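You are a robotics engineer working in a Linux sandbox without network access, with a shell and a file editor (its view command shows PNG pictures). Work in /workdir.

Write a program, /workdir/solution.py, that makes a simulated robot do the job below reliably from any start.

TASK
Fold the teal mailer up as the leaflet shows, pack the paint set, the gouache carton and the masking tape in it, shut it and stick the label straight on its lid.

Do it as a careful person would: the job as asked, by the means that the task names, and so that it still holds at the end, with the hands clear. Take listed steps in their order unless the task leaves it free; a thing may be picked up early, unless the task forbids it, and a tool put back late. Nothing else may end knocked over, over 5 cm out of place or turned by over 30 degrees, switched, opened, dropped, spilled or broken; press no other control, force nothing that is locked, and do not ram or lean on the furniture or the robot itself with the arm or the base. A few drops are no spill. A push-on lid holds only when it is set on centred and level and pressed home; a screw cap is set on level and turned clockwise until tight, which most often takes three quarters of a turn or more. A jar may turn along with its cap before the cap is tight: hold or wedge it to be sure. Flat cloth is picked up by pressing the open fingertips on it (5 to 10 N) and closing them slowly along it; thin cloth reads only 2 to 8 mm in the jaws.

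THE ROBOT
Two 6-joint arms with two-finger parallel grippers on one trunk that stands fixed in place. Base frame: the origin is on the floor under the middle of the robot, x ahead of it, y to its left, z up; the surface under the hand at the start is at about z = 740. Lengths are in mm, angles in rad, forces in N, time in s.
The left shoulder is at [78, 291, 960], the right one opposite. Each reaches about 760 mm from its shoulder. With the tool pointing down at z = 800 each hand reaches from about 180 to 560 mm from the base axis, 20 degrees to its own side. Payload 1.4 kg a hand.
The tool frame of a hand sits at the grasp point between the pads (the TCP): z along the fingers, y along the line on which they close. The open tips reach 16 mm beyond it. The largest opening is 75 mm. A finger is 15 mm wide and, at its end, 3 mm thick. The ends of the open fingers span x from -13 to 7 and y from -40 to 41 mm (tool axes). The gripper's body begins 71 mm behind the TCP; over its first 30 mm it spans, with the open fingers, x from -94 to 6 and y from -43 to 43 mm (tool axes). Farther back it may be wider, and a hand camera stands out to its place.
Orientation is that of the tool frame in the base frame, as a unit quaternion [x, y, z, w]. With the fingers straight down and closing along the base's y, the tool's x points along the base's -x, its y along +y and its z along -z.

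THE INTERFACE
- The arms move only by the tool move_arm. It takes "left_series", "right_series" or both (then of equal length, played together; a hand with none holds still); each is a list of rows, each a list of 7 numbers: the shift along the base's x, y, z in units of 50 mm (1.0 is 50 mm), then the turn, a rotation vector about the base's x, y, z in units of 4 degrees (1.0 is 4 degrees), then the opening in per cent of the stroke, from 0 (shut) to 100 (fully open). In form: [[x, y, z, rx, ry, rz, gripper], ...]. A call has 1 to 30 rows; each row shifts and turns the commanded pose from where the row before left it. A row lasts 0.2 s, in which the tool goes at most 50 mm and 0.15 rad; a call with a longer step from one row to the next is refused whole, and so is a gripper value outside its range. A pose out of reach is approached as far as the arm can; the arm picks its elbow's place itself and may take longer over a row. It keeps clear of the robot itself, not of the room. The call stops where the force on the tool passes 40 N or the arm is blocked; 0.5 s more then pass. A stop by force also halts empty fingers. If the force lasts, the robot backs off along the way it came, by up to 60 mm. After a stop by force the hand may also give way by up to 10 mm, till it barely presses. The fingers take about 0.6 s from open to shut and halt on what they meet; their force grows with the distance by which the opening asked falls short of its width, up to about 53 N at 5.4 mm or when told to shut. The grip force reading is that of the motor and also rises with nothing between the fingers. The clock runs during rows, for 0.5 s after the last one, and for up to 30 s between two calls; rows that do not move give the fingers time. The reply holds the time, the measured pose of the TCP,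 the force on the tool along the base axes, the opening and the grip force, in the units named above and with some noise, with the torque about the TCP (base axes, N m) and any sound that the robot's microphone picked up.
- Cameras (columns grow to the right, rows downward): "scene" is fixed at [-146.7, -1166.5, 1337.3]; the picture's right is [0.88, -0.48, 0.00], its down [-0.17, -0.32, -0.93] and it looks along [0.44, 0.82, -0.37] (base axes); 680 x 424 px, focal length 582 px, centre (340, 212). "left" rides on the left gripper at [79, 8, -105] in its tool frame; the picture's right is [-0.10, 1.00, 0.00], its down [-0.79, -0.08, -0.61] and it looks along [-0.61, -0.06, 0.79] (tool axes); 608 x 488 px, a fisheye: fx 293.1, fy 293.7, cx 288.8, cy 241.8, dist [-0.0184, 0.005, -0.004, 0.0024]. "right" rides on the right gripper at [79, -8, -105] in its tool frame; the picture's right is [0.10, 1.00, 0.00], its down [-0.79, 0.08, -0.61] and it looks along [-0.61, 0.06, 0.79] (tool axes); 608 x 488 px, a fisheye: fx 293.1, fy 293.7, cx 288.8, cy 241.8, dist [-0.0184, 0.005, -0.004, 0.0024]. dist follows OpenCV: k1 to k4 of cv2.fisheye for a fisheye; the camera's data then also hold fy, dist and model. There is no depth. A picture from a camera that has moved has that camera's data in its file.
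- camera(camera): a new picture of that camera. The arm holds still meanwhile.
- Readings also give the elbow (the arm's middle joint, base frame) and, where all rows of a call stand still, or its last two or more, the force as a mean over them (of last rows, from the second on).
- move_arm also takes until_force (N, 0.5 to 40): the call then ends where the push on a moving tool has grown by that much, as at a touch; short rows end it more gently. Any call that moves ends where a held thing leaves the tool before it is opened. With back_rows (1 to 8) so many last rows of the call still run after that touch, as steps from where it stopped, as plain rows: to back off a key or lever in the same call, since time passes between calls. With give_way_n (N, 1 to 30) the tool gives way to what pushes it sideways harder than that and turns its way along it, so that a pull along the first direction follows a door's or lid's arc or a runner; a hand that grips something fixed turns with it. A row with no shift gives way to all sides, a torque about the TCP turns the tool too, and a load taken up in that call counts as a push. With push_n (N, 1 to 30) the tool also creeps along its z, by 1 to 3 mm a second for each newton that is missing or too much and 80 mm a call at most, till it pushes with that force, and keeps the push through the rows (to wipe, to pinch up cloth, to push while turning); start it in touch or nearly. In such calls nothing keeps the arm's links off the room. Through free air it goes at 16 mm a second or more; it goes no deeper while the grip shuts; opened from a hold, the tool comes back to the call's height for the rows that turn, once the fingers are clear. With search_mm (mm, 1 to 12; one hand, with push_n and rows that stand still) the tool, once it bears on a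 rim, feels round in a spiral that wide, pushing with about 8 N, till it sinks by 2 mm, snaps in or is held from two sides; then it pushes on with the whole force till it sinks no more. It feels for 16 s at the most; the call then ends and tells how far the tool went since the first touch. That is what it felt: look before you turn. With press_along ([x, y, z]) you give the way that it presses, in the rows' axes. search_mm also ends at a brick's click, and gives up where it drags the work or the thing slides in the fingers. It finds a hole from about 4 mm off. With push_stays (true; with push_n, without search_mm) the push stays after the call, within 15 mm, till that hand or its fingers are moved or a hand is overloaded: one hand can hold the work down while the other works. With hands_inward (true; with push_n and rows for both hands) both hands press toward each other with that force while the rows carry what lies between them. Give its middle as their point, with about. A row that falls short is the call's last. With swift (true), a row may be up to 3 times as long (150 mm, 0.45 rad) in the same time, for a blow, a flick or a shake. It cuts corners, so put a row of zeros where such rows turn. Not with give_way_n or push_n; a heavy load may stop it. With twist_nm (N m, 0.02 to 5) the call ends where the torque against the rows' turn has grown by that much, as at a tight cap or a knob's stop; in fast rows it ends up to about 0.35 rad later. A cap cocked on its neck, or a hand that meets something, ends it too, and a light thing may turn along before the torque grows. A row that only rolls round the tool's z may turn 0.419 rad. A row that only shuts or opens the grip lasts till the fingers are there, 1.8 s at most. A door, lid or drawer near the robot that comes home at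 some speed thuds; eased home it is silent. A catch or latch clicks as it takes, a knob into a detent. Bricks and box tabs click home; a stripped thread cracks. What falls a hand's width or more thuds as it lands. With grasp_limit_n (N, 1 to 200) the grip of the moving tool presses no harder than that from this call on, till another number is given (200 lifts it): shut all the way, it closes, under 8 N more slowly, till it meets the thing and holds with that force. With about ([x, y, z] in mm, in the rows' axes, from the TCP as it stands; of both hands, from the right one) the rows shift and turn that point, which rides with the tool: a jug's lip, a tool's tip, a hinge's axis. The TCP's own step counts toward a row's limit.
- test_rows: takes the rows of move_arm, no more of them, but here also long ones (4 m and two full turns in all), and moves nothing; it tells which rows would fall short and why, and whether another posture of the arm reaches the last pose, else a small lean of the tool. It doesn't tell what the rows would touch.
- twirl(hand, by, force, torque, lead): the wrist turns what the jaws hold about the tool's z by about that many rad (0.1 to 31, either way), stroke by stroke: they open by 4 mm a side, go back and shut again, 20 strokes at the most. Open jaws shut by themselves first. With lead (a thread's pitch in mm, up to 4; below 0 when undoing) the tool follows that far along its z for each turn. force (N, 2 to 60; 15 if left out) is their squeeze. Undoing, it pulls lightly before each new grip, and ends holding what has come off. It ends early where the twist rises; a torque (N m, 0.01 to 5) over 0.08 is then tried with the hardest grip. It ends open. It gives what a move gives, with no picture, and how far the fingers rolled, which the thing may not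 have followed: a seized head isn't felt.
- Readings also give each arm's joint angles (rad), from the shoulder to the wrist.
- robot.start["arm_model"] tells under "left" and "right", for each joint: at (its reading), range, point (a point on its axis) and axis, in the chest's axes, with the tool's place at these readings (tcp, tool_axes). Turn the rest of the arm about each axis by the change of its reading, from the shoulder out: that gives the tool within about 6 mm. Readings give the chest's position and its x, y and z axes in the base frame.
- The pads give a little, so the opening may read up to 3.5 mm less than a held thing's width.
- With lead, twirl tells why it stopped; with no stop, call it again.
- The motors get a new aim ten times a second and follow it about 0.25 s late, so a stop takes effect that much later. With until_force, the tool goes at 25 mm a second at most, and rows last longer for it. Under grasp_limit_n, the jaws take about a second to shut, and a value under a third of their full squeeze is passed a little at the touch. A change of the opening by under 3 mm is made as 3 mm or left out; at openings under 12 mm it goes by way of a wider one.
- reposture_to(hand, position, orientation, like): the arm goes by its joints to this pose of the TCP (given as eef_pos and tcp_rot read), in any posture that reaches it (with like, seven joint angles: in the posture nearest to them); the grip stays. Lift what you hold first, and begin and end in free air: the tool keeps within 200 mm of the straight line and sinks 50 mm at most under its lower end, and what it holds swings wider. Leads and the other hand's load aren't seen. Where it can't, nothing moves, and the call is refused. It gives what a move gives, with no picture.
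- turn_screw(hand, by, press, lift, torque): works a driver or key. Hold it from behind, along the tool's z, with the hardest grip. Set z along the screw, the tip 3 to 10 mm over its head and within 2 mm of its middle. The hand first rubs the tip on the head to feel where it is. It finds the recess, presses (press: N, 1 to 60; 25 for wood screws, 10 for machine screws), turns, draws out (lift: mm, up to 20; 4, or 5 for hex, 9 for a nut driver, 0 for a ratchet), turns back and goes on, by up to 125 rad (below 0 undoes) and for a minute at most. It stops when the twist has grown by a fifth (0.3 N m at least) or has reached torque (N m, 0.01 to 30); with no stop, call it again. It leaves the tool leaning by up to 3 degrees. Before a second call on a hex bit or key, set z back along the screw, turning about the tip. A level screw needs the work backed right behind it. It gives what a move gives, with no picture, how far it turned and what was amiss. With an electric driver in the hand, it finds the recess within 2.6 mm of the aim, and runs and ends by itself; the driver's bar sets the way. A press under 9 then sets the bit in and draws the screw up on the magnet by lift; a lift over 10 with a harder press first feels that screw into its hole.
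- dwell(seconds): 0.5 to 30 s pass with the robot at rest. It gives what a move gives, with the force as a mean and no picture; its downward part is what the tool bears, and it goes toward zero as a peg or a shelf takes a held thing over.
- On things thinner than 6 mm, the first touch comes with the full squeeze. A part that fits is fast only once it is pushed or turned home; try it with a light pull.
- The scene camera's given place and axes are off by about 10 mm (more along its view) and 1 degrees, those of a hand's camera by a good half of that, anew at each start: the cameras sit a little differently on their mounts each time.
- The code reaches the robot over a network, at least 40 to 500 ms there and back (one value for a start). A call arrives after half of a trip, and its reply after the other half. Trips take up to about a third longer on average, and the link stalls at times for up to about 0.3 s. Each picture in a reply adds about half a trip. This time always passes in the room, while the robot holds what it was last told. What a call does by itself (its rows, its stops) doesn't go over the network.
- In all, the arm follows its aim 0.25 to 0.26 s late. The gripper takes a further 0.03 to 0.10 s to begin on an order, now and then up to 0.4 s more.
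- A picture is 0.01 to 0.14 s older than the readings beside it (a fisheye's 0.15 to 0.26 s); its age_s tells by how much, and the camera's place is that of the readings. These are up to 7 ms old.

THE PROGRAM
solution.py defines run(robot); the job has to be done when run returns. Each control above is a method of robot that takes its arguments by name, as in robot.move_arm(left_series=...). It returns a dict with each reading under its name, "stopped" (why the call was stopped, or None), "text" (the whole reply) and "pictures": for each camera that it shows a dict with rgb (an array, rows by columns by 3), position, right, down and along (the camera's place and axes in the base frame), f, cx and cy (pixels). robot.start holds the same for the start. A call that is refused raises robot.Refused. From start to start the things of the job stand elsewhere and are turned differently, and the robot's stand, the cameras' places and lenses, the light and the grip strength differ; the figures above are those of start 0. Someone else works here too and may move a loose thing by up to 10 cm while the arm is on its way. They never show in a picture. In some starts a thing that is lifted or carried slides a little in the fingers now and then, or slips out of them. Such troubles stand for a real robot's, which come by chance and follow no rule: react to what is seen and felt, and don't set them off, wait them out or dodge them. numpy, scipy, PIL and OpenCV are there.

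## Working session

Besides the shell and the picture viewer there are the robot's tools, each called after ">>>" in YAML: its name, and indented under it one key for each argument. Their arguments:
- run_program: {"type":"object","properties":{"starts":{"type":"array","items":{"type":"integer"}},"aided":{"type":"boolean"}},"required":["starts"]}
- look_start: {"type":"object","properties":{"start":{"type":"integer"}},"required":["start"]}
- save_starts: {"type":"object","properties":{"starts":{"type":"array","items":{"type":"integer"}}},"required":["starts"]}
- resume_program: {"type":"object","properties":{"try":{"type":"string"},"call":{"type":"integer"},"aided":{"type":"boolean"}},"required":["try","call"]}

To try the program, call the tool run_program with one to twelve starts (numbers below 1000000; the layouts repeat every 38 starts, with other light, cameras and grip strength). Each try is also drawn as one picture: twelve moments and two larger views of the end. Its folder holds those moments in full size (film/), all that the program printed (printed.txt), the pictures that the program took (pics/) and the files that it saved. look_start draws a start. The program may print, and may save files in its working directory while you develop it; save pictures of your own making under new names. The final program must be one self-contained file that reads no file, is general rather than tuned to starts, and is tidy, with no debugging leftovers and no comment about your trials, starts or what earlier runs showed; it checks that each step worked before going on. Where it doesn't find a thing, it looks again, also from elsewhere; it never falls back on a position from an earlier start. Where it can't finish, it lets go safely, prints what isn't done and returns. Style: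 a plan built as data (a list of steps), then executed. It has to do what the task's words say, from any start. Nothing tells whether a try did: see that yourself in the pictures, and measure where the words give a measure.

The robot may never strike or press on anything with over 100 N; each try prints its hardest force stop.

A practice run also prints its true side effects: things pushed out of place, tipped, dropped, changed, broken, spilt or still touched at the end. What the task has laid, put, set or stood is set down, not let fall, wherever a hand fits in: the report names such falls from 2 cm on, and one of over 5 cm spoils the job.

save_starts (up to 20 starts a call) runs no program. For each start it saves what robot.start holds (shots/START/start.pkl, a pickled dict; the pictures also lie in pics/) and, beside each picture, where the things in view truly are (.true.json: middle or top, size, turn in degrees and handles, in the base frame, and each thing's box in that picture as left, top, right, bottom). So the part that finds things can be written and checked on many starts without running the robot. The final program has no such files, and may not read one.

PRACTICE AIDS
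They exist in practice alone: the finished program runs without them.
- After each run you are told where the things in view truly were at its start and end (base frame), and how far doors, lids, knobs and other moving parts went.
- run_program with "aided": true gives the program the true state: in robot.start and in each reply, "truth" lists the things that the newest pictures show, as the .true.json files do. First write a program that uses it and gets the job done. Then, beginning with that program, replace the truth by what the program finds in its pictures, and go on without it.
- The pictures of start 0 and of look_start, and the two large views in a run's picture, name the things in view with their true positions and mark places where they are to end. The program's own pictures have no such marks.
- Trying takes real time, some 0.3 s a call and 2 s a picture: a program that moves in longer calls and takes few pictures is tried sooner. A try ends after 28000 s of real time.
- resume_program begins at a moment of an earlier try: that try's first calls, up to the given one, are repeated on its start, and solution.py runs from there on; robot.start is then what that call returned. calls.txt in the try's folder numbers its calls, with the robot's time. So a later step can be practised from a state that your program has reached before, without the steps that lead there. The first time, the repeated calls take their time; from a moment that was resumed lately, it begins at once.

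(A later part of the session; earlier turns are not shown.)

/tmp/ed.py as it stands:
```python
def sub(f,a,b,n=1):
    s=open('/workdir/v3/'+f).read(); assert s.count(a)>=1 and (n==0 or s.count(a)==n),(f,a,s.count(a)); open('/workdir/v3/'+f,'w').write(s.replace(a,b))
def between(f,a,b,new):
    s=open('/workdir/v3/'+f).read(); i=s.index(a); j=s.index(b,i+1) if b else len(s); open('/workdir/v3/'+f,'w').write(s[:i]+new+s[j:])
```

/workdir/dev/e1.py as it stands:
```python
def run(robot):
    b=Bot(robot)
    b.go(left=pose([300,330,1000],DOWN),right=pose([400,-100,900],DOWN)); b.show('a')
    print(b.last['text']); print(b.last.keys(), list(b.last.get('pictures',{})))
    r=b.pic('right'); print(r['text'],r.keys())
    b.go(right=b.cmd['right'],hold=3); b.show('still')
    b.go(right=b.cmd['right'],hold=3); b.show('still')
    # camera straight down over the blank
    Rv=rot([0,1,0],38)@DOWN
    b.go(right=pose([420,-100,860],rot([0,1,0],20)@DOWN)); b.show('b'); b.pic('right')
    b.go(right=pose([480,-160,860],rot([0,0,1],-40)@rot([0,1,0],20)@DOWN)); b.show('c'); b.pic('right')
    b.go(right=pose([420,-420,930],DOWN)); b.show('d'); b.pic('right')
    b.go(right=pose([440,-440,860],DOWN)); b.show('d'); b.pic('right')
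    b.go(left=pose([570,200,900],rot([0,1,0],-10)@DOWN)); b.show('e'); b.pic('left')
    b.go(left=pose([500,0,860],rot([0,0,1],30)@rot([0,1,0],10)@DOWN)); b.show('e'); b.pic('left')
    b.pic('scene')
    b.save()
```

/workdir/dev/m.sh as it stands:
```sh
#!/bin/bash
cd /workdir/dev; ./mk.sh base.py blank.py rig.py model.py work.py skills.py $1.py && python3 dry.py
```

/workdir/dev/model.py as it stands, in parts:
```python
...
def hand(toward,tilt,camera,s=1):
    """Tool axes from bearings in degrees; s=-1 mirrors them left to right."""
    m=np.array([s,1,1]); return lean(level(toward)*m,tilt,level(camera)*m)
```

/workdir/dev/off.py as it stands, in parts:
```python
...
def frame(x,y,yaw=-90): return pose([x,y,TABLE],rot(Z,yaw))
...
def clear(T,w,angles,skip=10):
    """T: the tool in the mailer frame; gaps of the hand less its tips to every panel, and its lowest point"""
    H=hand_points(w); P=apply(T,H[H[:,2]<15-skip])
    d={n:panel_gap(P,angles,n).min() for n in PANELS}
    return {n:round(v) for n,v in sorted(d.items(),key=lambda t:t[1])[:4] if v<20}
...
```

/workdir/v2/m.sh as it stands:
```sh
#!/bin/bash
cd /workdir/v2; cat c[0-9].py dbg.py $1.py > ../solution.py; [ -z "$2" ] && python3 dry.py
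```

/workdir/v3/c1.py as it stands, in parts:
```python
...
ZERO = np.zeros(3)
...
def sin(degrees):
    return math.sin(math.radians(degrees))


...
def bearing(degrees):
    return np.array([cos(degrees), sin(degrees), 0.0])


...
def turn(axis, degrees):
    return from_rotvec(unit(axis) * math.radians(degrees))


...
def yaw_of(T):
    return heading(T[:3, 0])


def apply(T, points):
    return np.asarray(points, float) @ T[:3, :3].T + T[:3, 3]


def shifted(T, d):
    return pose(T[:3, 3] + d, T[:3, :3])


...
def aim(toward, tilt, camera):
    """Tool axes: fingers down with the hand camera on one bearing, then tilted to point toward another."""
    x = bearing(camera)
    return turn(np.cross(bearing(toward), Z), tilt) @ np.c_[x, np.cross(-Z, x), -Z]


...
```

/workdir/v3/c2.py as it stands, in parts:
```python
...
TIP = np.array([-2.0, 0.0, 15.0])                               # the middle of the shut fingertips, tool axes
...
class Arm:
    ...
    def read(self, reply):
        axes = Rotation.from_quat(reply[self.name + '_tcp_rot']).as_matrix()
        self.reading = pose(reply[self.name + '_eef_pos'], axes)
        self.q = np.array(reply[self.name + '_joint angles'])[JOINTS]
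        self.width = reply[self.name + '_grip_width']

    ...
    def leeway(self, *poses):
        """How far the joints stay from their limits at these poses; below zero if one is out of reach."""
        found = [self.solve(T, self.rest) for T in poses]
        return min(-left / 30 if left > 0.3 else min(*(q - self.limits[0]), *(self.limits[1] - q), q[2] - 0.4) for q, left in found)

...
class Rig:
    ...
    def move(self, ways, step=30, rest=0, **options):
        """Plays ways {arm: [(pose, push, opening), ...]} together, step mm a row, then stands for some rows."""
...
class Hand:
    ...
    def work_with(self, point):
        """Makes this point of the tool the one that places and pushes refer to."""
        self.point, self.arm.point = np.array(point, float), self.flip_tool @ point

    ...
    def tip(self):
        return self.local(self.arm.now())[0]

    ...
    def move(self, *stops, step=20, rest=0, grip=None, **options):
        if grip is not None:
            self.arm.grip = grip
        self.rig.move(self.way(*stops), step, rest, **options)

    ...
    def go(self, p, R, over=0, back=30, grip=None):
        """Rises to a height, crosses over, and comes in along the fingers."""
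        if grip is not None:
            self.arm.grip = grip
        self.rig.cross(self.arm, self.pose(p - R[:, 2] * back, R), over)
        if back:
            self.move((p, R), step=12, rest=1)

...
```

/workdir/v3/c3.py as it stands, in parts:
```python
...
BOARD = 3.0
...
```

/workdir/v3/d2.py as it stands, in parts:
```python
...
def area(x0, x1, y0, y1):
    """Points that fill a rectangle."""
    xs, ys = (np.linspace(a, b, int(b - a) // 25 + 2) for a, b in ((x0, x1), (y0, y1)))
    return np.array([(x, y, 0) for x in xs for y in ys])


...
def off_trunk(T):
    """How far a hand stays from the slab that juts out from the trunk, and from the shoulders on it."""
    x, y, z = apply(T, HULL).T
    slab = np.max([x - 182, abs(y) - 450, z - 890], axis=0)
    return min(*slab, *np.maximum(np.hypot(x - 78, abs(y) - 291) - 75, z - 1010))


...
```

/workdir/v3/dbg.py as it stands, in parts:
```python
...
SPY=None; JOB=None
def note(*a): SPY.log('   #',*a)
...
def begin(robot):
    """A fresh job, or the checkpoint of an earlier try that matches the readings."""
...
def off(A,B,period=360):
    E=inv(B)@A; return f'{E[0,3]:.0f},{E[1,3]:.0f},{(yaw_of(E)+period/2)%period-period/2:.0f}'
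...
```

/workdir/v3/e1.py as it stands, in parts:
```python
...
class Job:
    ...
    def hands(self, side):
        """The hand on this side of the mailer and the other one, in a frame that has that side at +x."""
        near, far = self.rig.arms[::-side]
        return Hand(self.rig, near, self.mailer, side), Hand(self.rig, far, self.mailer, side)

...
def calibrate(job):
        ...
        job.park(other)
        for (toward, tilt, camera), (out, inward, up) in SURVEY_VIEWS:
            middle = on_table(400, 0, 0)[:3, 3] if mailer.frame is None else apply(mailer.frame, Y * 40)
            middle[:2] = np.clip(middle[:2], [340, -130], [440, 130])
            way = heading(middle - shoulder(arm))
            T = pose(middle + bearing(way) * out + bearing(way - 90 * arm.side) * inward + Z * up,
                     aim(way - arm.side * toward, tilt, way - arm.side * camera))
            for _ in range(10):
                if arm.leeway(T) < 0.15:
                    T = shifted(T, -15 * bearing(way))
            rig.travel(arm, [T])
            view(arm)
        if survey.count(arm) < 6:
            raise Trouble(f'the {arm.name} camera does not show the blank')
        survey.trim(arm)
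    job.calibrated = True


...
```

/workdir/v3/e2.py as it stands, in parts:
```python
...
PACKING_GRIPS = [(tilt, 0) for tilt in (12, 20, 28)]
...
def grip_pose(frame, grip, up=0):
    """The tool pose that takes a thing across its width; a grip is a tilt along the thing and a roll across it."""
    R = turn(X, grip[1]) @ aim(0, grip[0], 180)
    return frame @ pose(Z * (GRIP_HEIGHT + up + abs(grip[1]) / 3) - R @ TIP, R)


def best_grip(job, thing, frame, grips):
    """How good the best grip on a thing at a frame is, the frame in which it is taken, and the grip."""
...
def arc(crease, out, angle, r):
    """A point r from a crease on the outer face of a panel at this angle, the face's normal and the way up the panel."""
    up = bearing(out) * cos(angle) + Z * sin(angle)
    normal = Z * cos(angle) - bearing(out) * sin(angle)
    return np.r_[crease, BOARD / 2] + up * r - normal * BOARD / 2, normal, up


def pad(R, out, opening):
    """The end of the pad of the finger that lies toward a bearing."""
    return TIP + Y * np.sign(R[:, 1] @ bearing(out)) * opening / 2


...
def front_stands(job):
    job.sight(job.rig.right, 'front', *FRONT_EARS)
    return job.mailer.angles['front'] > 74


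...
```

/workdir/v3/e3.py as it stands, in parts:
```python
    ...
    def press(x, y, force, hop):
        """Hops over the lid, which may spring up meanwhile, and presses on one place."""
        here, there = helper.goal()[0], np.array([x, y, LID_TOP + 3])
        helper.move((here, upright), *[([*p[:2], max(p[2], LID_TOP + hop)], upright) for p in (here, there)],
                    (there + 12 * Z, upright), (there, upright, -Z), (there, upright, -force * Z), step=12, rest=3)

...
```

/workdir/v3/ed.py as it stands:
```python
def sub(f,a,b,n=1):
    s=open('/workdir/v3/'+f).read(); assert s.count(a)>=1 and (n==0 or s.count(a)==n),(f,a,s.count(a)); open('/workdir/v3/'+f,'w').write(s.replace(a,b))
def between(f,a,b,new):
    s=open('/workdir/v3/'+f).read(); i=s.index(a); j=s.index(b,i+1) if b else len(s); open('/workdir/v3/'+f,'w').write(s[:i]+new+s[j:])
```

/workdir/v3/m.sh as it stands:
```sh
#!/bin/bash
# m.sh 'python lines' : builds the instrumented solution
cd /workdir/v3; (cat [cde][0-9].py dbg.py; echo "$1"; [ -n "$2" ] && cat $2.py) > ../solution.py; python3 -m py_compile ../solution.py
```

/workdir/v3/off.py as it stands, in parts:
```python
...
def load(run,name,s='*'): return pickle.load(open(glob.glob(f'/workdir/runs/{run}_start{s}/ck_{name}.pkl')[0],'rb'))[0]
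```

```bash
cd /workdir/v3 && python3 - <<'E'
from ed import *
sub('e1.py','''                if arm.leeway(T) < 0.15:
                    T = shifted(T, -15 * bearing(way))
''','''                T = shifted(T, 10 * X * (off_trunk(T) < 25) - 15 * bearing(way) * (arm.leeway(T) < 0.15))
''')
E
cat > /tmp/a.py <<'E'
exec(open('/workdir/v3/off.py').read())
for s in (10,33):
    for ck_ in ('2.0','2.3','2.7'):
        j=load(145,ck_,s); print(s,ck_,'edge',j.room.edge,{k:(v[:2,3].round()) for k,v in j.stations.items()})
        for t in j.goods.values():
            m,F,g=best_grip(j,t,t.frame,PACKING_GRIPS); P=[grip_pose(F,g,u) for u in (0,60)]
            print('  ',t.name[:5],t.frame[:2,3].round(),round(yaw_of(F)),'work %.0f merit %.2f'%(j.work_area(apply(t.frame,t.points)).min(),m),g,'trunk',[round(off_trunk(T)) for T in P],'lee %.2f'%j.rig.left.leeway(*P),'clear %.0f'%j.room.clear(apply(P[0], area(-94, 0, -43, 43) - 72 * Z)).min())
E
python3 /tmp/a.py; for s in 22 1 0; do echo; echo == $s; awk '/STEP3/{p=1} /STEP4/{p=0} p' /workdir/runs/145_start$s/trace.txt | grep "ACT\|f[-0-9]*,[-0-9]*,-2" | sed 's/ w0//g; s/ !.[a-zA-Z,]*//g; s/ f[-0-9,]*//g; s/.*ACT.*/\n/; s/,74[0-9]//; s/[A-Za-z]*=[-0-9]* //g' | grep "@\|^$" | tr '\n' ';' | sed 's/;;*;/\n/g' | cut -c1-420; done
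```

```text
10 2.0 edge 210.0 {'sideways': array([400.,  40.]), 'facing': array([395., 145.]), 'closing': array([385.,  10.])}
   gouac [386. 506.] -3 work 84 merit 0.34 (12, 0) trunk [86, 86] lee 1.00 clear 95
   paint [276. 389.] 109 work -8 merit 0.34 (12, 0) trunk [29, 29] lee 0.46 clear 174
   maski [406. 307.] 2 work -123 merit 0.34 (12, 0) trunk [106, 106] lee 0.90 clear 137
10 2.3 edge 210.0 {'sideways': array([400.,  40.]), 'facing': array([395., 145.]), 'closing': array([385.,  10.])}
   gouac [386. 506.] -3 work 84 merit 0.34 (12, 0) trunk [86, 86] lee 1.00 clear 95
   paint [281. 422.] 28 work 17 merit -0.69 (12, 0) trunk [-5, 13] lee 0.50 clear 151
   maski [406. 307.] 2 work -123 merit 0.34 (12, 0) trunk [106, 106] lee 0.90 clear 137
10 2.7 edge 210.0 {'sideways': array([400.,  40.]), 'facing': array([395., 145.]), 'closing': array([385.,  10.])}
   gouac [386. 506.] -3 work 84 merit 0.34 (12, 0) trunk [86, 86] lee 1.00 clear 95
   paint [278. 423.] 29 work 20 merit -0.85 (12, 0) trunk [-7, 13] lee 0.50 clear 149
   maski [406. 307.] 2 work -123 merit 0.34 (12, 0) trunk [106, 106] lee 0.90 clear 137
33 2.0 edge 170.0 {'sideways': array([395.,  25.]), 'facing': array([370., 120.]), 'closing': array([390.,   0.])}
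   gouac [379. 329.] 34 work -87 merit 0.34 (12, 0) trunk [98, 98] lee 0.85 clear 73
   paint [320. 427.] -55 work -2 merit 0.34 (12, 0) trunk [73, 73] lee 0.62 clear 139
   maski [208. 276.] 91 work -15 merit -2.31 (12, 0) trunk [-19, -19] lee 0.19 clear 284
33 2.3 edge 170.0 {'sideways': array([395.,  25.]), 'facing': array([370., 120.]), 'closing': array([390.,   0.])}
   gouac [281. 401.] 24 work 22 merit -1.05 (12, 0) trunk [-9, 13] lee 0.51 clear 171
   paint [377. 438.] 25 work 15 merit 0.34 (12, 0) trunk [87, 87] lee 0.97 clear 75
   maski [320. 520.] -1 work 110 merit 0.34 (12, 0) trunk [71, 71] lee 0.97 clear 82
33 2.7 edge 170.0 {'sideways': array([395.,  25.]), 'facing': array([370., 120.]), 'closing': array([390.,   0.])}
   gouac [281. 401.] 25 work 22 merit -1.05 (12, 0) trunk [-9, 13] lee 0.51 clear 171
   paint [377. 438.] 25 work 15 merit 0.34 (12, 0) trunk [87, 87] lee 0.97 clear 75
   maski [320. 520.] -1 work 110 merit 0.34 (12, 0) trunk [71, 71] lee 0.97 clear 82

== 22

87 L 133,-100,3 e63,16,1 R 148,268,3 e-13,31,3 | @=(441,-39,115,0)
96 L 131,-10,3 e71,62,0 R -169,105,5 e4,-41,5 | @=(409,-68,66,0)
104 L 138,65,5 e-9,3,3 R -152,-65,3 e-5,-3,3 | @=(414,-83,57,0);105 L 139,65,5 e3,39,2 R -152,-58,5 e26,-24,5 | @=(412,-83,56,0);106 L 139,67,4 e16,79,1 R -162,-31,4 e33,-27,4 | @=(398,-81,51,0)
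115 L 191,100,4 e-22,69,1 R -162,12,3 e-10,-16,3 | @=(414,-106,13,0)
124 L 84,225,4 e-56,43,1 R -146,-58,2 e-4,-9,2 | @=(410,-102,11,0)
133 L 85,223,4 e-52,44,1 R -144,-59,2 e-1,-5,2 | @=(412,-98,11,0)

== 1

86 L 141,-57,2 e-6,5,2 R -106,114,4 e-0,-2,3 | @=(467,-63,151,0);87 L 56,-231,7 e30,17,4 R 123,62,2 e-11,20,2 | @=(452,30,84,0);88 L 43,-236,8 e48,21,4 R 134,51,3 e-6,35,3 | @=(453,35,79,0);89 L 4,-246,9 e27,17,4 R 133,33,2 e-4,31,2 | @=(469,40,74,0);90 L -9,-253,9 e-10,14,6 R 136,9,1 e-4,-0,1 | @=(483,48,69,0)
98 L 83,220,3 e-1,-0,3 R -154,-60,3 e-7,2,1 | @=(475,51,73,0);99 L 92,59,4 e14,75,2 R -219,94,6 e41,-27,6 | @=(455,-77,28,0)
107 L 82,213,3 e-2,-7,3 R -157,-62,1 e-10,-0,1 | @=(439,-99,27,0);108 L 155,161,6 e-9,1,4 R -176,1,1 e-6,-11,1 | @=(431,-102,4,0);109 L 156,160,7 e-17,0,4 R -179,10,1 e-15,-13,1 | @=(426,-100,2,0);110 L 158,161,6 e-24,0,4 R -179,11,2 e-23,-14,2 | @=(426,-99,2,0);111 L 161,161,6 e-29,1,3 R -177,12,2 e-28,-14,2 | @=(428,-98,2,0)
119 L -77,210,3 e7,-10,3 R 152,-67,7 e5,-5,4 | @=(434,-106,1,0);120 L -88,276,5 e28,-28,4 R 100,26,9 e-7,11,6 | @=(416,-70,1,0);121 L -93,280,5 e35,-31,5 R 95,36,10 e-3,11,6 | @=(412,-63,1,0);122 L -98,282,5 e35,-30,5 R 90,40,9 e-2,14,6 | @=(409,-60,2,0)
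130 L -84,220,3 e-0,-0,3 R 147,-60,5 e0,2,2 | @=(412,-62,1,0);131 L -79,242,5 e23,-23,5 R 122,-13,9 e1,11,6 | @=(407,-45,0,0);132 L -83,247,4 e29,-26,4 R 110,-4,8 e2,15,5 | @=(402,-40,0,0)
140 L -81,214,3 e3,-6,3 R 148,-61,7 e1,1,3 | @=(403,-45,-1,0);141 L -82,226,4 e17,-17,4 R 133,-34,9 e0,4,6 | @=(401,-34,-1,0);142 L -82,230,4 e25,-20,4 R 125,-23,8 e0,9,5 | @=(399,-32,-1,0);143 L -85,228,4 e27,-20,4 R 120,-19,9 e-1,13,6 | @=(397,-31,-1,0)
151 L -83,216,3 e1,-4,3 R 147,-61,6 e-0,1,3 | @=(399,-35,-2,0);152 L -87,222,4 e13,-11,4 R 139,-48,8 e2,-5,4 | @=(396,-28,-1,0);153 L -90,224,4 e20,-14,4 R 129,-31,9 e-1,4,6 | @=(395,-26,-1,0);

== 0

90 L -135,-55,10 e12,7,7 R 137,61,1 e-10,-1,1 | @=(479,-72,-128,0);91 L -56,-169,5 e6,40,5 R 98,53,1 e6,-17,1 | @=(480,-32,-122,0);92 L -47,-184,5 e5,44,5 R 92,50,1 e19,-16,-0 | @=(483,-26,-123,0);93 L -50,-188,6 e5,44,6 R 91,49,2 e29,-16,0 | @=(484,-25,-123,0);94 L -50,-188,5 e6,46,5 R 90,48,1 e38,-18,-1 | @=(485,-23,-123,0)
102 L -144,-65,5 e3,-3,3 R 140,59,1 e-7,-3,1 | @=(487,-22,-122,0);103 L -3,-143,8 e4,44,8 R 110,89,3 e9,-25,0 | @=(446,-16,-96,0);104 L 10,-158,8 e5,44,8 R 95,88,3 e16,-21,0 | @=(444,-9,-92,0);105 L 7,-159,8 e9,44,8 R 88,88,4 e13,-19,1 | @=(445,-5,-91,0)
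113 L -146,62,5 e1,-0,3 R 144,-63,2 e-3,-1,2 | @=(439,-1,-92,0);114 L -100,-61,8 e20,32,8 R 165,12,1 e-7,-25,0 | @=(419,-10,-57,0);115 L -92,-83,8 e23,36,8 R 162,13,2 e8,-41,0 | @=(413,-10,-54,0);116 L -92,-83,8 e27,37,8 R 161,13,2 e23,-55,-0 | @=(413,-9,-54,0);117 L -95,-84,8 e28,38,8 R 161,14,2 e38,-67,-1 | @=(413,-8,-54,0)
125 L -90,220,5 e-6,-0,3 R 144,-56,3 e-3,6,2 | @=(416,13,-52,0);126 L -173,53,8 e43,22,8 R 129,30,6 e-20,-9,3 | @=(398,16,-19,0);127 L -188,21,5 e37,15,5 R 123,41,7 e-13,-9,3 | @=(397,18,-15,0);129 L -193,31,5 e35,7,5 R 122,42,8 e-14,-2,5 | @=(396,19,-15,0)
137 L -84,217,3 e-0,-3,3 R 144,-60,5 e-3,2,2 | @=(396,14,-16,0);138 L -124,159,4 e9,10,4 R 155,-63,5 e-8,2,2 | @=(390,-21,-4,0);139 L -129,147,4 e9,10,4 R 157,-63,6 e-9,1,2 | @=(390,-28,-2,0);
```

```bash
cd /workdir; ls; ls v2 | tr '\n' ' '; grep -il "drag" runs/0*/solution.py | cut -d/ -f2 | tr '\n' ' ' | cut -c1-600
```

```text
__pycache__
dev
pics
runs
shots
solution.py
start0
v2
v3
c1.py c2.py c3.py c4.py c5.py c6.py dbg.py dry.py drypatch.py f.sh lib.py m.sh off.py p.py t.sh x1.py x10.py x11.py x12.py x13.py x14.py x15.py x16.py x17.py x18.py x19.py x2.py x20.py x21.py x22.py x23.py x24.py x25.py x26.py x27.py x28.py x29.py x3.py x30.py x31.py x32.py x33.py x34.py x35.py x4.py x5.py x6.py x7.py x8.py x9.py y1.py 014_start13 025_start13 026_start13 027_start13 028_start13 029_start13 030_start13 031_start13 032_start13 033_start13 034_start13 035_start13 036_start13 037_start13 038_start13 039_start13 040_start13 041_start13 042_start13 043_start13 044_start13 045_start11 046_start11 047_start11 048_start11 048_start30 048_start9 076_start11 080_start11 081_start11 083_start11 085_start11 
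```

```bash
cd /workdir; grep -h -i -A14 "def drag" runs/048_start11/solution.py | cut -c1-220 | head -30; for r in 014 025; do python3 - $r <<'E'
import sys,glob
d=glob.glob(f'/workdir/runs/{sys.argv[1]}_*')[0]; s=open(d+'/solution.py').read(); i=s.rfind('def run'); print('==',d,s[i:i+900]); print(open(d+'/printed.txt').read()[:900])
E
done; ls dev | tr '\n' ' '
```

```text
    def drag(s,h,p,d):
        g=s.g; a=g.arm[h]; r=unit(np.r_[p[:2],0]+np.r_[d,0]/2-[60,300*a.side,0]); R=lean(r,5,-r); d=np.r_[d,0.]
        T=lambda z:tip_at([*p[:2],TABLE+z],R)
        s.go(h,T(12),90,30); g.move(**{h:T(-14)},step=8,hold=1)
        tip=lambda:apply(a.now(),[-2,0,15])*[1,1,0]
        goal=tip()+d; cmd=d+unit(d)*20
        for _ in range(4):
            g.move(**{h:shifted(T(-14),cmd)},step=15,hold=1); e=goal-tip(); print('drag',e)
            if np.linalg.norm(e)<3: break
            cmd=cmd+e
        here=tip()-np.r_[p[:2],0]
        g.move(**{h:[shifted(T(-14),here),shifted(T(60),here)]},step=15); g.F=shifted(g.F,d)
    def pry(s,h,name,edge,out,L,push,top,camera,tilt=3,down=6,follow=0.,wd=74,along=0,over=40,ft=0,gain=.8):
        g=s.g; a=g.arm[h]; edge=np.r_[edge,0.]; n=np.r_[out,0.]; F=g.F.copy()
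        R0=rot(n,along)@lean(-n,0,camera); a.point=pt=np.array([-2,np.sign(R0[:,1]@n)*wd/2,15])
== /workdir/runs/014_start13 def run(robot):
    g=resume(robot,'011','cal'); F=g.F
    h='right'; a=g.arm[h]
    g.look('scene')
    def drag(p,moves,yaw0=0,press=22):
        F=true_frame({'truth':g.truth}); c=apply(F,p)
        def at(d,yaw,z): return tip_at(c+np.r_[d,z],rot(Z,yaw0+yaw)@DOWN)
        g.move(right=at([0,0],0,50),gr=75); g.move(right=at([0,0],0,-press),step=15); g.ang('down')
        for d,yaw in moves:
            g.move(right=at(d,yaw,-press),step=12,hold=1); g.ang(f'{d} {yaw}'); g.show('',hands=[h])
        g.move(right=at(d,yaw,50)); g.ang('up')
    drag([0,0,0],[([0,50],0),([0,50],20),([0,50],-10)],20)
    drag([0,165,0],[([-30,0],0),([-30,0],15)],20)
    g.ck('a'); g.save()

down 34.5 @[388, -89, 741] -87 t0
[0, 50] 0 36.4 @[387, -66, 741] -88 t0
 r 36.4 p [384.9 -59.4 760. ] err [ -1.2 -19.7  27. ] [-2.8  1.5  0.2] F [ 1.4 -4.5 10.6] w 74.5
[0, 50] 20 38.2 @[387, -65, 741] -88 t0
 r 38.2 p [396.  -50.5 760.2] err [  9.6 -10.2  27.2] [-1.6 -1.1 -0. ] F [ 2.1 -2.9 11.8] w 74.5
[0, 50] -10 40.3 @[387, -62, 741] -88 t0
 r 40.3 p [379.5 -52.7 759.4] err [ -6.6 -13.3  26.4] [-1.7  2.4  0.9] F [-4.4 -5.8 10.1] w 74.5
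up 41.6 @[387, -61, 742] -88 t0
Traceback (most recent call last):
  File "solution.py", line 315, in run
    drag([0,165,0],[([-30,0],0),([-30,0],15)],20)
    ~~~~^^^^^^^^^^^^^^^^^^^^^^^^^^^^^^^^^^^^^^^^^
  File "solution.py", line 310, 
== /workdir/runs/025_start13 def run(robot):
    g=resume(robot,'024','a'); w=Work(g); w.sync()
    g.move(left=pose([330,200,900],DOWN))
    w.drag('right',apply(g.F,[0,0,0]),[-45,15]); w.sync('dragged'); w.park('right')
    w.hold('left',[-45,175],hand(45,22,225)); w.sync('held','left')
    w.pry('right',[127.5,178],[1,0],45,22,48,-Y,0)
    g.ck('wing')
    w.unhold('left'); w.hold('left',[-20,-30],hand(70,25,180)); w.sync('held','left')
    R=hand(180,45,270)
    def arc(th,x,r): return w.at(apply(panel_frame('back',{'back':th}),[x,56.5+r,-5]),R)
    w.go('right',w.at([145,178,4],R),60,0); g.move(right=w.at([115,178,3],R),step=10,hold=1); w.sync('under','right')
    for th,x,r in ((10,100,121),(25,80,118),(45,70,105),(70,70,80),(90,70,65),(108,70,62)):
        g.move(right=arc(th,x,r),step=20); print(w.tip('right'),(inv(g.F)@arc(th,x,r))[:3,3]); w.sync(th)
    g.look('scene'); w.sync()
    g.move(right=[arc(85,70
 62.2 @[381, -46, 742] -88 t0
drag [-13.1  -5.2   0. ]
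drag [-2.1 -5.7  0. ]
drag [ 0.5 -3.9  0. ]
drag [ 1.6 -2.1  0. ]
dragged 77.9 @[355, -38, 742] -89 t0
held 88.6 @[356, -38, 742] -89 t0
pry 95.1 @[356, -38, 742] -89 t0
Traceback (most recent call last):
  File "solution.py", line 410, in run
    w.pry('right',[127.5,178],[1,0],45,22,48,-Y,0)
    ~~~~~^^^^^^^^^^^^^^^^^^^^^^^^^^^^^^^^^^^^^^^^^
  File "solution.py", line 402, in pry
    g.move(**{h:at(0,push,-3)},step=10,hold=1); print('in',s.tip(h,pt),a.force)
    ~~~~~~^^^^^^^^^^^^^^^^^^^^^^^^^^^^^^^^^^^^
  File "solution.py", line 197, in move
    if e>3: raise Trouble(f'{h} hand cannot reach {T[:3,3].round()} {e:.0f} 
base.py blank.py dry.py e1.py e10.py e11.py e12.py e13.py e14.py e15.py e16.py e17.py e18.py e19.py e2.py e20.py e21.py e22.py e23.py e24.py e3.py e4.py e5.py e6.py e7.py e8.py e9.py lib.py m.sh mk.sh model.py off.py rig.py skills.py v.py work.py 
```

```bash
cd /workdir/v3; for s in 1 25 7; do echo; echo == $s; awk '/STEP4/{p=1} /STEP5/{p=0} p' /workdir/runs/145_start$s/trace.txt | grep "w4[0-9]" | grep " f" | sed 's/ w4[0-9]//; s/ !.[a-zA-Z,]*//g; s/^[0-9]* R [-0-9]*,//; s/@=.*//; s/ | */ /; s/FE.=[-0-9]* *//g' | tr '\n' ';' | cut -c1-1100; done;  for s in 13 7; do echo; echo == $s; awk '/STEP5/{p=1} /STEP6/{p=0} p' /workdir/runs/145_start$s/trace.txt | grep "w4[3-9]" | grep " f" | sed 's/ w4[0-9]//; s/ !.[a-zA-Z,]*//g; s/^[0-9]* L [-0-9]*,//; s/@=.*//; s/ | */ /; s/FE.=[-0-9]* *//g' | tr '\n' ';' | cut -c1-500; done
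```

```text
== 1
-109,2 e-2,2,2 f0,10,-3 ;-59,18 e7,52,13 f0,10,1 fr=1;-111,2 e-2,0,2 f0,10,-3 fr=0 ;-112,4 e-1,-1,-1 f0,10,1 fr=6;-111,9 e-0,-1,-2 f0,10,0 fr=9;-111,12 e-1,-2,-4 f0,10,0 fr=13;-50,38 e9,58,18 f0,11,0 fr=0;-112,2 e-1,-1,2 f0,10,-3 ;-112,4 e-1,-1,-2 f0,10,1 fr=5;-112,9 e-1,-2,-2 f0,10,1 fr=10;-111,12 e-1,-1,-3 f0,11,0 fr=14;-52,40 e8,56,19 f0,11,0 fr=0;

== 25
-112,3 e-4,-1,3 f0,10,-3 ;-112,5 e-0,-1,0 f0,10,1 fr=5;-112,9 e-1,-1,-1 f0,10,-0 fr=8;-111,13 e-1,-2,-3 f0,10,-1 fr=12;-63,26 e2,44,5 f0,11,-1 fr=0;-115,2 e-5,-4,2 f0,10,-3 ;-111,7 e-0,0,2 f0,10,1 fr=6;-110,8 e-0,0,-2 f0,10,-1 ;-110,13 e-0,-1,-3 f0,10,-1 fr=12;-60,30 e4,47,9 f0,10,-1 fr=0;-114,3 e-4,-3,3 f0,10,-3 ;-110,7 e1,0,1 f0,10,1 fr=6;-110,10 e-0,0,-1 f0,10,-0 fr=8;-110,12 e0,-1,-3 f0,10,-1 fr=11;-59,30 e4,49,9 f0,10,-1 fr=0 ;

== 7
-111,1 e-1,-0,1 f0,10,-3 ;-111,5 e0,-0,0 f0,10,1 fr=5;-111,9 e1,-1,-2 f0,10,-0 fr=8;-110,13 e0,-1,-3 f0,10,-0 fr=12;-79,23 e1,29,2 f0,11,-0 fr=0;-113,1 e-3,-2,1 f0,10,-3 ;-112,7 e0,-1,1 f0,10,1 fr=7;-111,9 e1,-1,-1 f0,10,-1 fr=9;-110,13 e0,-1,-2 f0,10,-1 fr=14;-98,18 e-1,9,-3 f0,10,-1 fr=1;-35,51 e16,70,26 f0,11,-1 ;-112,1 e-2,-1,1 f0,10,-3 ;-111,6 e-1,-0,1 f0,10,1 fr=8;-111,10 e0,-0,-1 f0,10,-0 fr=12;-110,13 e0,-0,-2 f0,10,-1 fr=15;-108,18 e-0,-1,-3 f0,10,-1 fr=21;-106,23 e-1,-1,-3 f0,11,-1 fr=27;-105,26 e-1,1,1 f0,11,-0 fr=31;-155,28 e-1,-0,1 fr=11;

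== 13
269,4 e-2,1,4 f-0,-5,-3 ;267,24 e-1,0,1 f-0,-5,0 ba=3 li=4;263,45 e-0,2,-1 f-0,-5,-1 ba=6 li=7 fl=2;258,66 e-1,3,-1 f-0,-5,-1 ba=9 li=10 fl=3;226,88 e-6,-19,0 f-0,-5,-2 ba=0 li=0 fl=0;266,4 e-1,-1,4 f-0,-5,-3 ;266,25 e0,0,2 f-0,-5,0 ba=4 li=4;263,45 e1,1,-0 f-0,-5,-1 ba=7 li=7 fl=2;257,66 e-0,2,-1 f-0,-5,-2 ba=10 li=11 fl=3;248,86 e-0,4,-1 f-0,-5,-2 ba=13 li=14 fl=4;236,106 e-1,4,-1 f-0,-5,-2 li=22 fl=5;230,108 e-1,-2,2 f-0,-5,-2 li=25;279,93 e-2,-1,0 ba=0 li=5 fl=1;

== 7
266,5 e-0,-1,5 f-0,-5,-3 ;266,23 e-0,-0,0 f-0,-5,0 ba=4 li=4;240,48 e-1,-22,3 f-0,-5,-0 ba=0 li=0;263,4 e-2,-4,4 f-0,-5,-3 ;266,24 e-0,0,1 f-0,-5,0 ba=3 li=4;263,45 e-1,1,-0 f-0,-5,-1 ba=6 li=7 fl=2;257,66 e-1,2,-1 f-0,-5,-1 ba=9 li=10 fl=3;249,86 e-2,5,-2 f-0,-5,-2 ba=12 li=14 fl=5;235,107 e-2,4,1 f-0,-5,-2 li=23;234,109 e-2,2,3 f-0,-5,-2 ba=11 li=25;282,95 e-1,-1,1 ba=0 li=5 fl=1;
```

```bash
cd /workdir/runs; for r in 141 142; do grep -A12 "^def experiment" $r*/solution.py | tail -12 | grep "for \|R=" | cut -c1-250; cut -c1-80 $r*/printed.txt | tr '\n' ';'; echo; done; cat /workdir/runs/145_start25/cks.txt | cut -d' ' -f1,2 | tr '\n' ';'
```

```text
    for push,tilt,down in (7,9,3),(10,9,3),(14,9,6),(7,20,5),(10,20,5),(14,9,3),(5,9,4):
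        R=aim(90,tilt,180); edge,_,n=arc(crease,270,0,54.5); note('TRY',push,tilt,down)
        st=hand.stroke([(*arc(crease,270,a,54.5),R) for a in (6,11,15,15,15,15,15,15,15,15,15,15)],2.3,7,push)
resume 138_start0 4.0 0.0;END 248 t538 fr=13 Ol=-1 @=(384,-23,741,-1,0) paint=11,395,-17,z10,t0 gouac=131,;
    for push,tilt,down,roll,follow in [(10,9,3,0,0),(10,9,7,0,0),(10,6,5,0,0),(10,20,5,0,0),(10,9,5,15,0),(10,9,5,-15,0),(10,9,5,0,.5)]*2:
        R=aim(90,tilt,180); edge,_,n=arc(crease,270,0,54.5); note('TRY',push,tilt,down,roll,follow); f0=SPY.A['front']
        try: st=hand.stroke([(*arc(crease,270,a,54.5),turn(Y,roll*min(a/11,1))@aim(90,tilt-follow*a,180)) for a in np.linspace(0,28,6)[1:]],2.3,7,push)
resume 138_start0 4.0 0.0;10 9 3 0 0 from 0.0 True 6 overlap 0.1;10 9 7 0 0 from 6.2 True 6 overlap 5.7;10 6 5 0 0 from 8.0 True 5 overlap 6.3;10 20 5 0 0 from 7.5 True 5 overlap 7.3;10 9 5 15 0 from 7.6 True 6 overlap 8.3;10 9 5 -15 0 from 7.9 True 5 overlap 8.8;10 9 5 0 0.5 from 8.0 True 6 overlap 6.5;10 9 3 0 0 from 8.0 True 5 overlap 7.1;10 9 7 0 0 from 7.7 True 6 overlap 7.2;10 6 5 0 0 from 8.0 True 5 overlap 7.9;10 20 5 0 0 from 7.7 True 5 overlap 8.0;10 9 5 15 0 from 7.8 True 6 overlap 9.7;10 9 5 -15 0 from 7.9 True 5 overlap 8.7;10 9 5 0 0.5 from 7.9 True 6 overlap 6.6;END 298 t686 fr=8 Ol=-1 @=(384,-25,741,0,0) paint=18,397,-18,z10,t0 gouac=138,39;
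0.0 0;0.1 41;1.0 41;1.1 54;2.0 54;2.1 66;2.2 78;2.3 94;2.4 107;3.0 107;3.1 121;4.0 123;4.1 144;4.2 165;4.3 186;
```

```bash
cd /workdir/v3; cat > x1.py <<'E'
def experiment(robot):
    begin(robot); job=JOB
    front_stands(job)
    (hand, holder), crease = job.hands(1), (-26, -56.5)
    holder.press((-26, 18, BOARD), aim(270, 50, 180), (0, -5, -25))
    for push,tilt,yaw,roll in [(10,9,0,0),(10,9,-15,-6),(10,9,15,6),(6,9,0,0),(6,9,-15,-6),(10,20,-15,-6),(10,9,0,-10),(10,9,0,10),(10,9,-25,-12),(14,9,-15,-6),(10,9,0,0)]:
        R=turn(Y,roll)@turn(Z,yaw)@aim(90,tilt,180); edge,_,n=arc(crease,270,0,54.5); note('TRY',push,tilt,yaw,roll); f0=SPY.A['front']
        hand.work_with(pad(R,270,45))
        hand.go(edge+n*10+Z*10,R,20,grip=45,back=0)
        hand.move((edge+n*9,R,-4*Z),(edge,R,-3*n-4*Z),(edge,R,-push*n-3*Z),step=4,rest=1); out=['z%.1f'%hand.tip()[2]]
        hand.work_with(hand.point+R.T@(edge-hand.tip()))
        for a in 5,10,15,15,15:
            p,m,u=arc(crease,270,a,54.5); hand.move((p,R,2.5*m-push*u),step=8)
            if norm(hand.tip()-p)>14: out.append('SLIP'); break
            out.append('%.0f:%.1f'%(SPY.A['front'],hand.tip()[2]-54.5*sin(SPY.A['front'])))
        p=hand.tip(); hand.move((p,R),(p+Z*15*(out[-1]=='SLIP'),R),(edge+n*25+Z*25,R))
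        print(push,tilt,yaw,roll,'from %.1f'%f0,*out,'stays %.1f'%SPY.A['front'])
        if SPY.A['front']>.5:
            R=aim(90,9,180); hand.work_with(TIP); hand.move(([-26,-100,35],R,ZERO,0),([-26,-100,12],R,ZERO,0),([-26,-100,1],R,-8*Z,0),step=8,rest=8); note('flat',SPY.A['front']); hand.move(([-26,-100,25],R))
E
./m.sh 'GIVE_UP=2' x1
```

```text
(no output)
```

>>> resume_program:
  try: "145_start25"
  call: 123
  aided: true

```text
start 25: the program ran to its end; ended at 461 s after 75 calls; force stops 0; side effects: pc mailer is still touched; picture: runs/146_start25/film.png
truly, at the start (base frame, mm): teal mailer middle [396.0, -217.0, 741.0], turned -11.0 degrees; paint set middle [268.0, 50.0, 750.0], turned -64.0 degrees; teal mailer inside top [397.0, -213.0, 743.0], turned -11.0 degrees; gouache carton middle [402.0, 289.0, 751.0], turned 156.0 degrees; masking tape middle [500.0, 178.0, 749.0], turned -20.0 degrees; label middle [446.0, -528.0, 815.0], turned -53.0 degrees; teal mailer front wall middle [380.0, -300.0, 741.0], turned to 0.0 degrees (shut 90.0, open 0.0); teal mailer left front ear middle [267.0, -276.0, 741.0], turned to -0.0 degrees (shut 90.0, open 0.0); teal mailer left lid wing middle [328.0, -33.0, 741.0], turned to 0.0 degrees (shut 90.0, open 0.0); teal mailer left outer wall middle [277.0, -194.0, 741.0], turned to -0.0 degrees (shut 90.0, open 0.0); teal mailer left wall top middle [247.0, -188.0, 741.0], turned to -0.0 degrees (shut 90.0, open 0.0); teal mailer back wall middle [412.0, -135.0, 741.0], turned to -0.0 degrees (shut 90.0, open 0.0); teal mailer left inner wall middle [217.0, -182.0, 741.0], turned to -0.0 degrees (shut 90.0, open 0.0); teal mailer left back ear middle [300.0, -114.0, 741.0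], turned to 0.0 degrees (shut 90.0, open 0.0); teal mailer right front ear middle [493.0, -321.0, 741.0], turned to -0.0 degrees (shut 90.0, open 0.0); teal mailer tuck flap middle [444.0, 23.0, 741.0], turned to -0.0 degrees (shut 90.0, open 0.0)
truly, at the end (base frame, mm): teal mailer middle [385.0, -15.0, 741.0], turned 1.0 degrees; paint set middle [503.0, 342.0, 750.0], turned -26.0 degrees; teal mailer inside top [385.0, -11.0, 743.0], turned 1.0 degrees; gouache carton middle [383.0, 363.0, 751.0], turned 159.0 degrees; masking tape middle [298.0, 324.0, 749.0], turned 25.0 degrees; label middle [446.0, -528.0, 815.0], turned -53.0 degrees; teal mailer back wall middle [383.0, 69.0, 742.0], turned to 0.0 degrees (shut 90.0, open 0.0); teal mailer front wall middle [386.0, -99.0, 742.0], turned to 0.0 degrees (shut 90.0, open 0.0); teal mailer left front ear middle [271.0, -99.0, 742.0], turned to 0.0 degrees (shut 90.0, open 0.0); teal mailer left outer wall middle [264.0, -17.0, 742.0], turned to 0.1 degrees (shut 90.0, open 0.0); teal mailer left back ear middle [269.0, 66.0, 742.0], turned to 0.0 degrees (shut 90.0, open 0.0); teal mailer left wall top middle [233.0, -17.0, 742.0], turned to -0.0 degrees (shut 90.0, open 0.0); teal mailer lid middle [382.0, 152.0, 742.0], turned to -0.0 degrees (shut 90.0, open 0.0); teal mailer right outer wall middle [506.0, -13.0, 742.0], turned to 0.1 degrees (shut 90.0, open 0.0); teal mailer right back ear middle [498.0, 70.0, 742.0], turned to 0.1 degrees (shut 90.0, open 0.0); teal mailer right front ear middle [501.0, -96.0, 742.0], turned to 0.0 degrees (shut 90.0, open 0.0)
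truly, parts that move: teal mailer front wall turns from 90 (shut) to 0 (open) degrees: 0 at the start, 0 to 13.1 on the way, 0 at the end; teal mailer left front ear turns from 90 (shut) to 0 (open) degrees: -0 at the start, -0 to -0 on the way, 0 at the end; teal mailer left lid wing turns from 90 (shut) to 0 (open) degrees: 0 at the start, 0 to 0.1 on the way, 0.1 at the end; teal mailer left outer wall turns from 90 (shut) to 0 (open) degrees: -0 at the start, -0 to 0.1 on the way, 0.1 at the end; teal mailer left wall top turns from 90 (shut) to 0 (open) degrees: -0 at the start, -0 to -0 on the way, -0 at the end; teal mailer back wall turns from 90 (shut) to 0 (open) degrees: -0 at the start, -0 to -0 on the way, 0 at the end; teal mailer left inner wall turns from 90 (shut) to 0 (open) degrees: -0 at the start, -0 to -0 on the way, -0 at the end; teal mailer left back ear turns from 90 (shut) to 0 (open) degrees: 0 at the start, 0 to 0 on the way, 0 at the end
resume 145_start25 4.0 0.0
10 9 0 0 from 0.0 z2.5 7:-0.3 10:-0.3 12:-0.2 12:-0.2 12:-0.2 stays 0.1
10 9 -15 -6 from 0.1 z3.7 6:-1.1 9:-1.2 SLIP stays 0.0
10 9 15 6 from 0.0 z2.9 7:-0.4 9:-0.2 10:-0.6 10:-0.6 10:-0.6 stays -0.0
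6 9 0 0 from -0.0 z2.5 5:-0.3 9:0.1 SLIP stays 0.0
6 9 -15 -6 from 0.0 z4.0 SLIP stays 0.5
10 20 -15 -6 from 0.5 z4.1 7:-0.3 SLIP stays 0.0
10 9 0 -10 from 0.0 z4.2 7:-0.5 10:-0.7 13:-0.8 13:-1.0 13:-1.0 stays 0.0
10 9 0 10 from 0.0 z3.0 SLIP stays 0.0
10 9 -25 -12 from 0.0 z5.6 SLIP stays 0.8
14 9 -15 -6 from -0.0 z3.1 8:-0.1 9:-1.2 12:-0.0 12:-0.8 12:-0.8 stays 0.1
10 9 0 0 from 0.1 z2.9 8:-0.0 10:-0.8 12:-0.8 12:-0.8 12:-0.8 stays 0.0
END 198 t461 @=(385,-15,741,1,0) paint=124,355,-27,z10,t0 gouac=5,378,-22,z11,t0 maski=-81,340,24,z9,t0 label=52,-514,-54,z75,t0
```

```bash
cd /workdir/v3; for s in 0 13 7; do echo; echo == $s; awk '/STEP4/{p=1} /STEP5/{p=0} p' /workdir/runs/145_start$s/trace.txt | grep "w2[0-9]\|w19" | grep " f" | sed 's/ w[12][0-9]//; s/ !.[a-zA-Z,]*//g; s/^[0-9]* R [-0-9]*,//; s/@=.*//; s/ | */ /; s/FE.=[-0-9]* *//g' | tr '\n' ';' | cut -c1-420; done; echo;  awk '/STEP4/{p=1} /STEP5/{p=0} p' /workdir/runs/138_start0/trace.txt | grep " f" | cut -c1-100 | tr '\n' ';'
```

```text
== 0
-102,5 e3,5,3 f0,5,-2 fr=16;-104,14 e1,-0,1 f0,1,3 fr=21;-102,21 e2,-4,-2 f0,2,2 fr=28;-97,28 e1,-8,-3 f0,3,2 fr=36;-80,38 e2,-5,-1 f0,4,0 fr=58;-70,39 e1,-8,-4 f0,5,-1 fr=71;-51,39 e2,-4,-4 f0,5,-3 fr=100;-38,35 e2,-3,-3 f0,5,-4 fr=120;-30,30 e2,-3,-2 f0,4,-5 fr=135 ;-29,29 e2,-7,2 f0,4,-6 fr=138 ;-27,26 e2,-9,5 f0,5,-8 fr=144 ;-25,24 e3,-11,8 f0,8,-11 fr=149 ;-22,19 e3,-8,3 f0,11,-13 fr=158 ;-22,17 e2,-8,1 f0,12,-1

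== 13
-110,3 e1,-3,1 f-0,5,-2 fr=5;-110,13 e0,-6,-0 f0,1,3 fr=14;-107,18 e1,-9,-6 f0,2,2 fr=20;-105,26 e0,-16,-6 f0,4,2 fr=30;-75,40 e1,0,1 f0,6,0 fr=66;-62,43 e0,-0,-0 f0,6,-2 fr=86;-47,42 e0,0,-0 f0,5,-4 fr=106;-45,32 e-3,-10,-5 f0,4,-5 fr=114;-40,32 e-2,-12,0 f0,4,-6 fr=122;-33,27 e-2,-11,-0 f0,6,-8 fr=140 ;-31,25 e-1,-14,3 f0,7,-11 fr=146 ;-29,22 e0,-16,6 f0,10,-14 fr=152 ;-27,19 e-0,-13,3 f0,12,-15 fr=160 ;-100,80 e2,

== 7
-104,4 e-0,3,2 f-0,5,-2 fr=14;-104,15 e-1,-0,2 f0,1,3 fr=22;-103,20 e-1,-5,-4 f0,2,2 fr=28;-98,29 e-0,-9,-3 f0,3,2 fr=37;-81,38 e-1,-6,-1 f0,4,0 fr=58;-68,41 e-1,-6,-3 f0,5,-2 fr=76;-47,41 e-1,0,-1 f0,5,-4 fr=106;-39,35 e-1,-4,-3 f0,4,-4 fr=120;-31,30 e-1,-4,-2 f0,3,-5 fr=135 ;-30,29 e-0,-8,2 f0,3,-6 fr=138 ;-28,26 e-0,-11,4 f0,5,-8 fr=144 ;-27,23 e0,-13,7 f0,7,-11 fr=148 ;-24,21 e0,-10,5 f0,11,-13 fr=155 ;-22,17 e0,

   # STEP4 raise the front wall @=(383,-23,742,-2,0);152 L -24,16,9 e2,-2,6 f0,-5,-25 w0 | @=(383,-23,741,-1,0);155 R -24,-109,2 e2,2,2 f0,14,-3 w46 | ;156 R -26,-111,5 e-0,-0,-0 f0,14,1 w46 | fr=5;157 R -27,-111,7 e-1,-1,-3 f0,14,-0 w46 | fr=8;158 R -26,-110,14 e-0,-1,-2 f0,14,-0 w46 | fr=14;159 R -17,-47,28 e9,60,7 f0,15,-1 w45 | fr=0;173 L -25,17,10 e1,-1,7 f-0,-5,-25 w0 | @=(383,-21,741,-1,0);176 R -26,-111,1 e0,-0,1 f0,14,-3 w47 | ;177 R -26,-111,6 e0,-0,1 f0,14,1 w47 | fr=6;178 R -26,-111,8 e0,-1,-3 f0,14,-1 w47 | fr=8;179 R -27,-109,13 e-1,-0,-3 f0,14,-1 w47 | fr=13;180 R -26,-108,18 e-0,-1,-3 f0,15,-1 w47 | fr=19;181 R -26,-106,23 e0,-0,-3 f0,15,-1 w47 | fr=25;182 R -24,-83,33 e0,0,0 w46 | fr=10 STOP a move was cut short: stopped in row 1 (right hand): the ar;   ## FAILED raise the front wall;   ## END 194 t493 fr=10 Ol=-1 @=(383,-21,741,-1,0) paint=12,393,-17,z10,t0 gouac=132,394,-20,z11,t0;
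```

```bash
cd /workdir/v3; cat > x1.py <<'E'
def experiment(robot):
    begin(robot); job=JOB
    front_stands(job)
    (hand, holder), crease = job.hands(1), (-26, -56.5)
    holder.press((-26, 18, BOARD), aim(270, 50, 180), (0, -8, -25))
    for push,follow,step,roll in [(7,0,1.5,0),(7,1,1.5,0),(7,0,1.5,-8),(10,0,8,0),(10,0,1.5,0),(10,1,1.5,0),(10,0,1.5,-8),(14,0,8,0),(14,0,1.5,0),(14,1,1.5,0),(18,0,8,0),(18,0,1.5,0),(22,0,1.5,0)]:
        Ra=lambda a:turn(Y,roll)@aim(90,9-follow*a,180); R=Ra(0); edge,_,n=arc(crease,270,0,54.5); note('TRY',push,follow,step,roll); f0=SPY.A['front']
        hand.work_with(pad(R,270,45))
        hand.go(edge+n*10+Z*10,R,20,grip=45,back=0)
        hand.move((edge+n*9,R,-4*Z),(edge,R,-3*n-4*Z),(edge,R,-push*n-3*Z),step=4,rest=1); out=['z%.1f'%hand.tip()[2]]
        hand.work_with(hand.point+R.T@(edge-hand.tip()))
        for a in 7,12,16,19:
            p,m,u=arc(crease,270,a,54.5); R=Ra(a); hand.move((p,R,(1+a/7)*m-push*u),step=step)
            if norm(hand.tip()-p)>14: out.append('SLIP'); break
            out.append('%.0f:%.1f'%(SPY.A['front'],hand.tip()[2]-54.5*sin(SPY.A['front'])))
        p=hand.tip(); hand.move((p,R),(p+Z*15*(out[-1]=='SLIP'),R),(edge+n*25+Z*25,R))
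        print(push,follow,step,roll,'from %.1f'%f0,*out,'stays %.1f'%SPY.A['front'])
        if SPY.A['front']>.5:
            R=aim(90,9,180); hand.work_with(TIP); hand.move(([-26,-100,35],R,ZERO,0),([-26,-100,12],R,ZERO,0),([-26,-100,1],R,-8*Z,0),step=8,rest=8); note('flat',SPY.A['front']); hand.move(([-26,-100,25],R))
E
./m.sh 'GIVE_UP=2' x1
```

```text
(no output)
```

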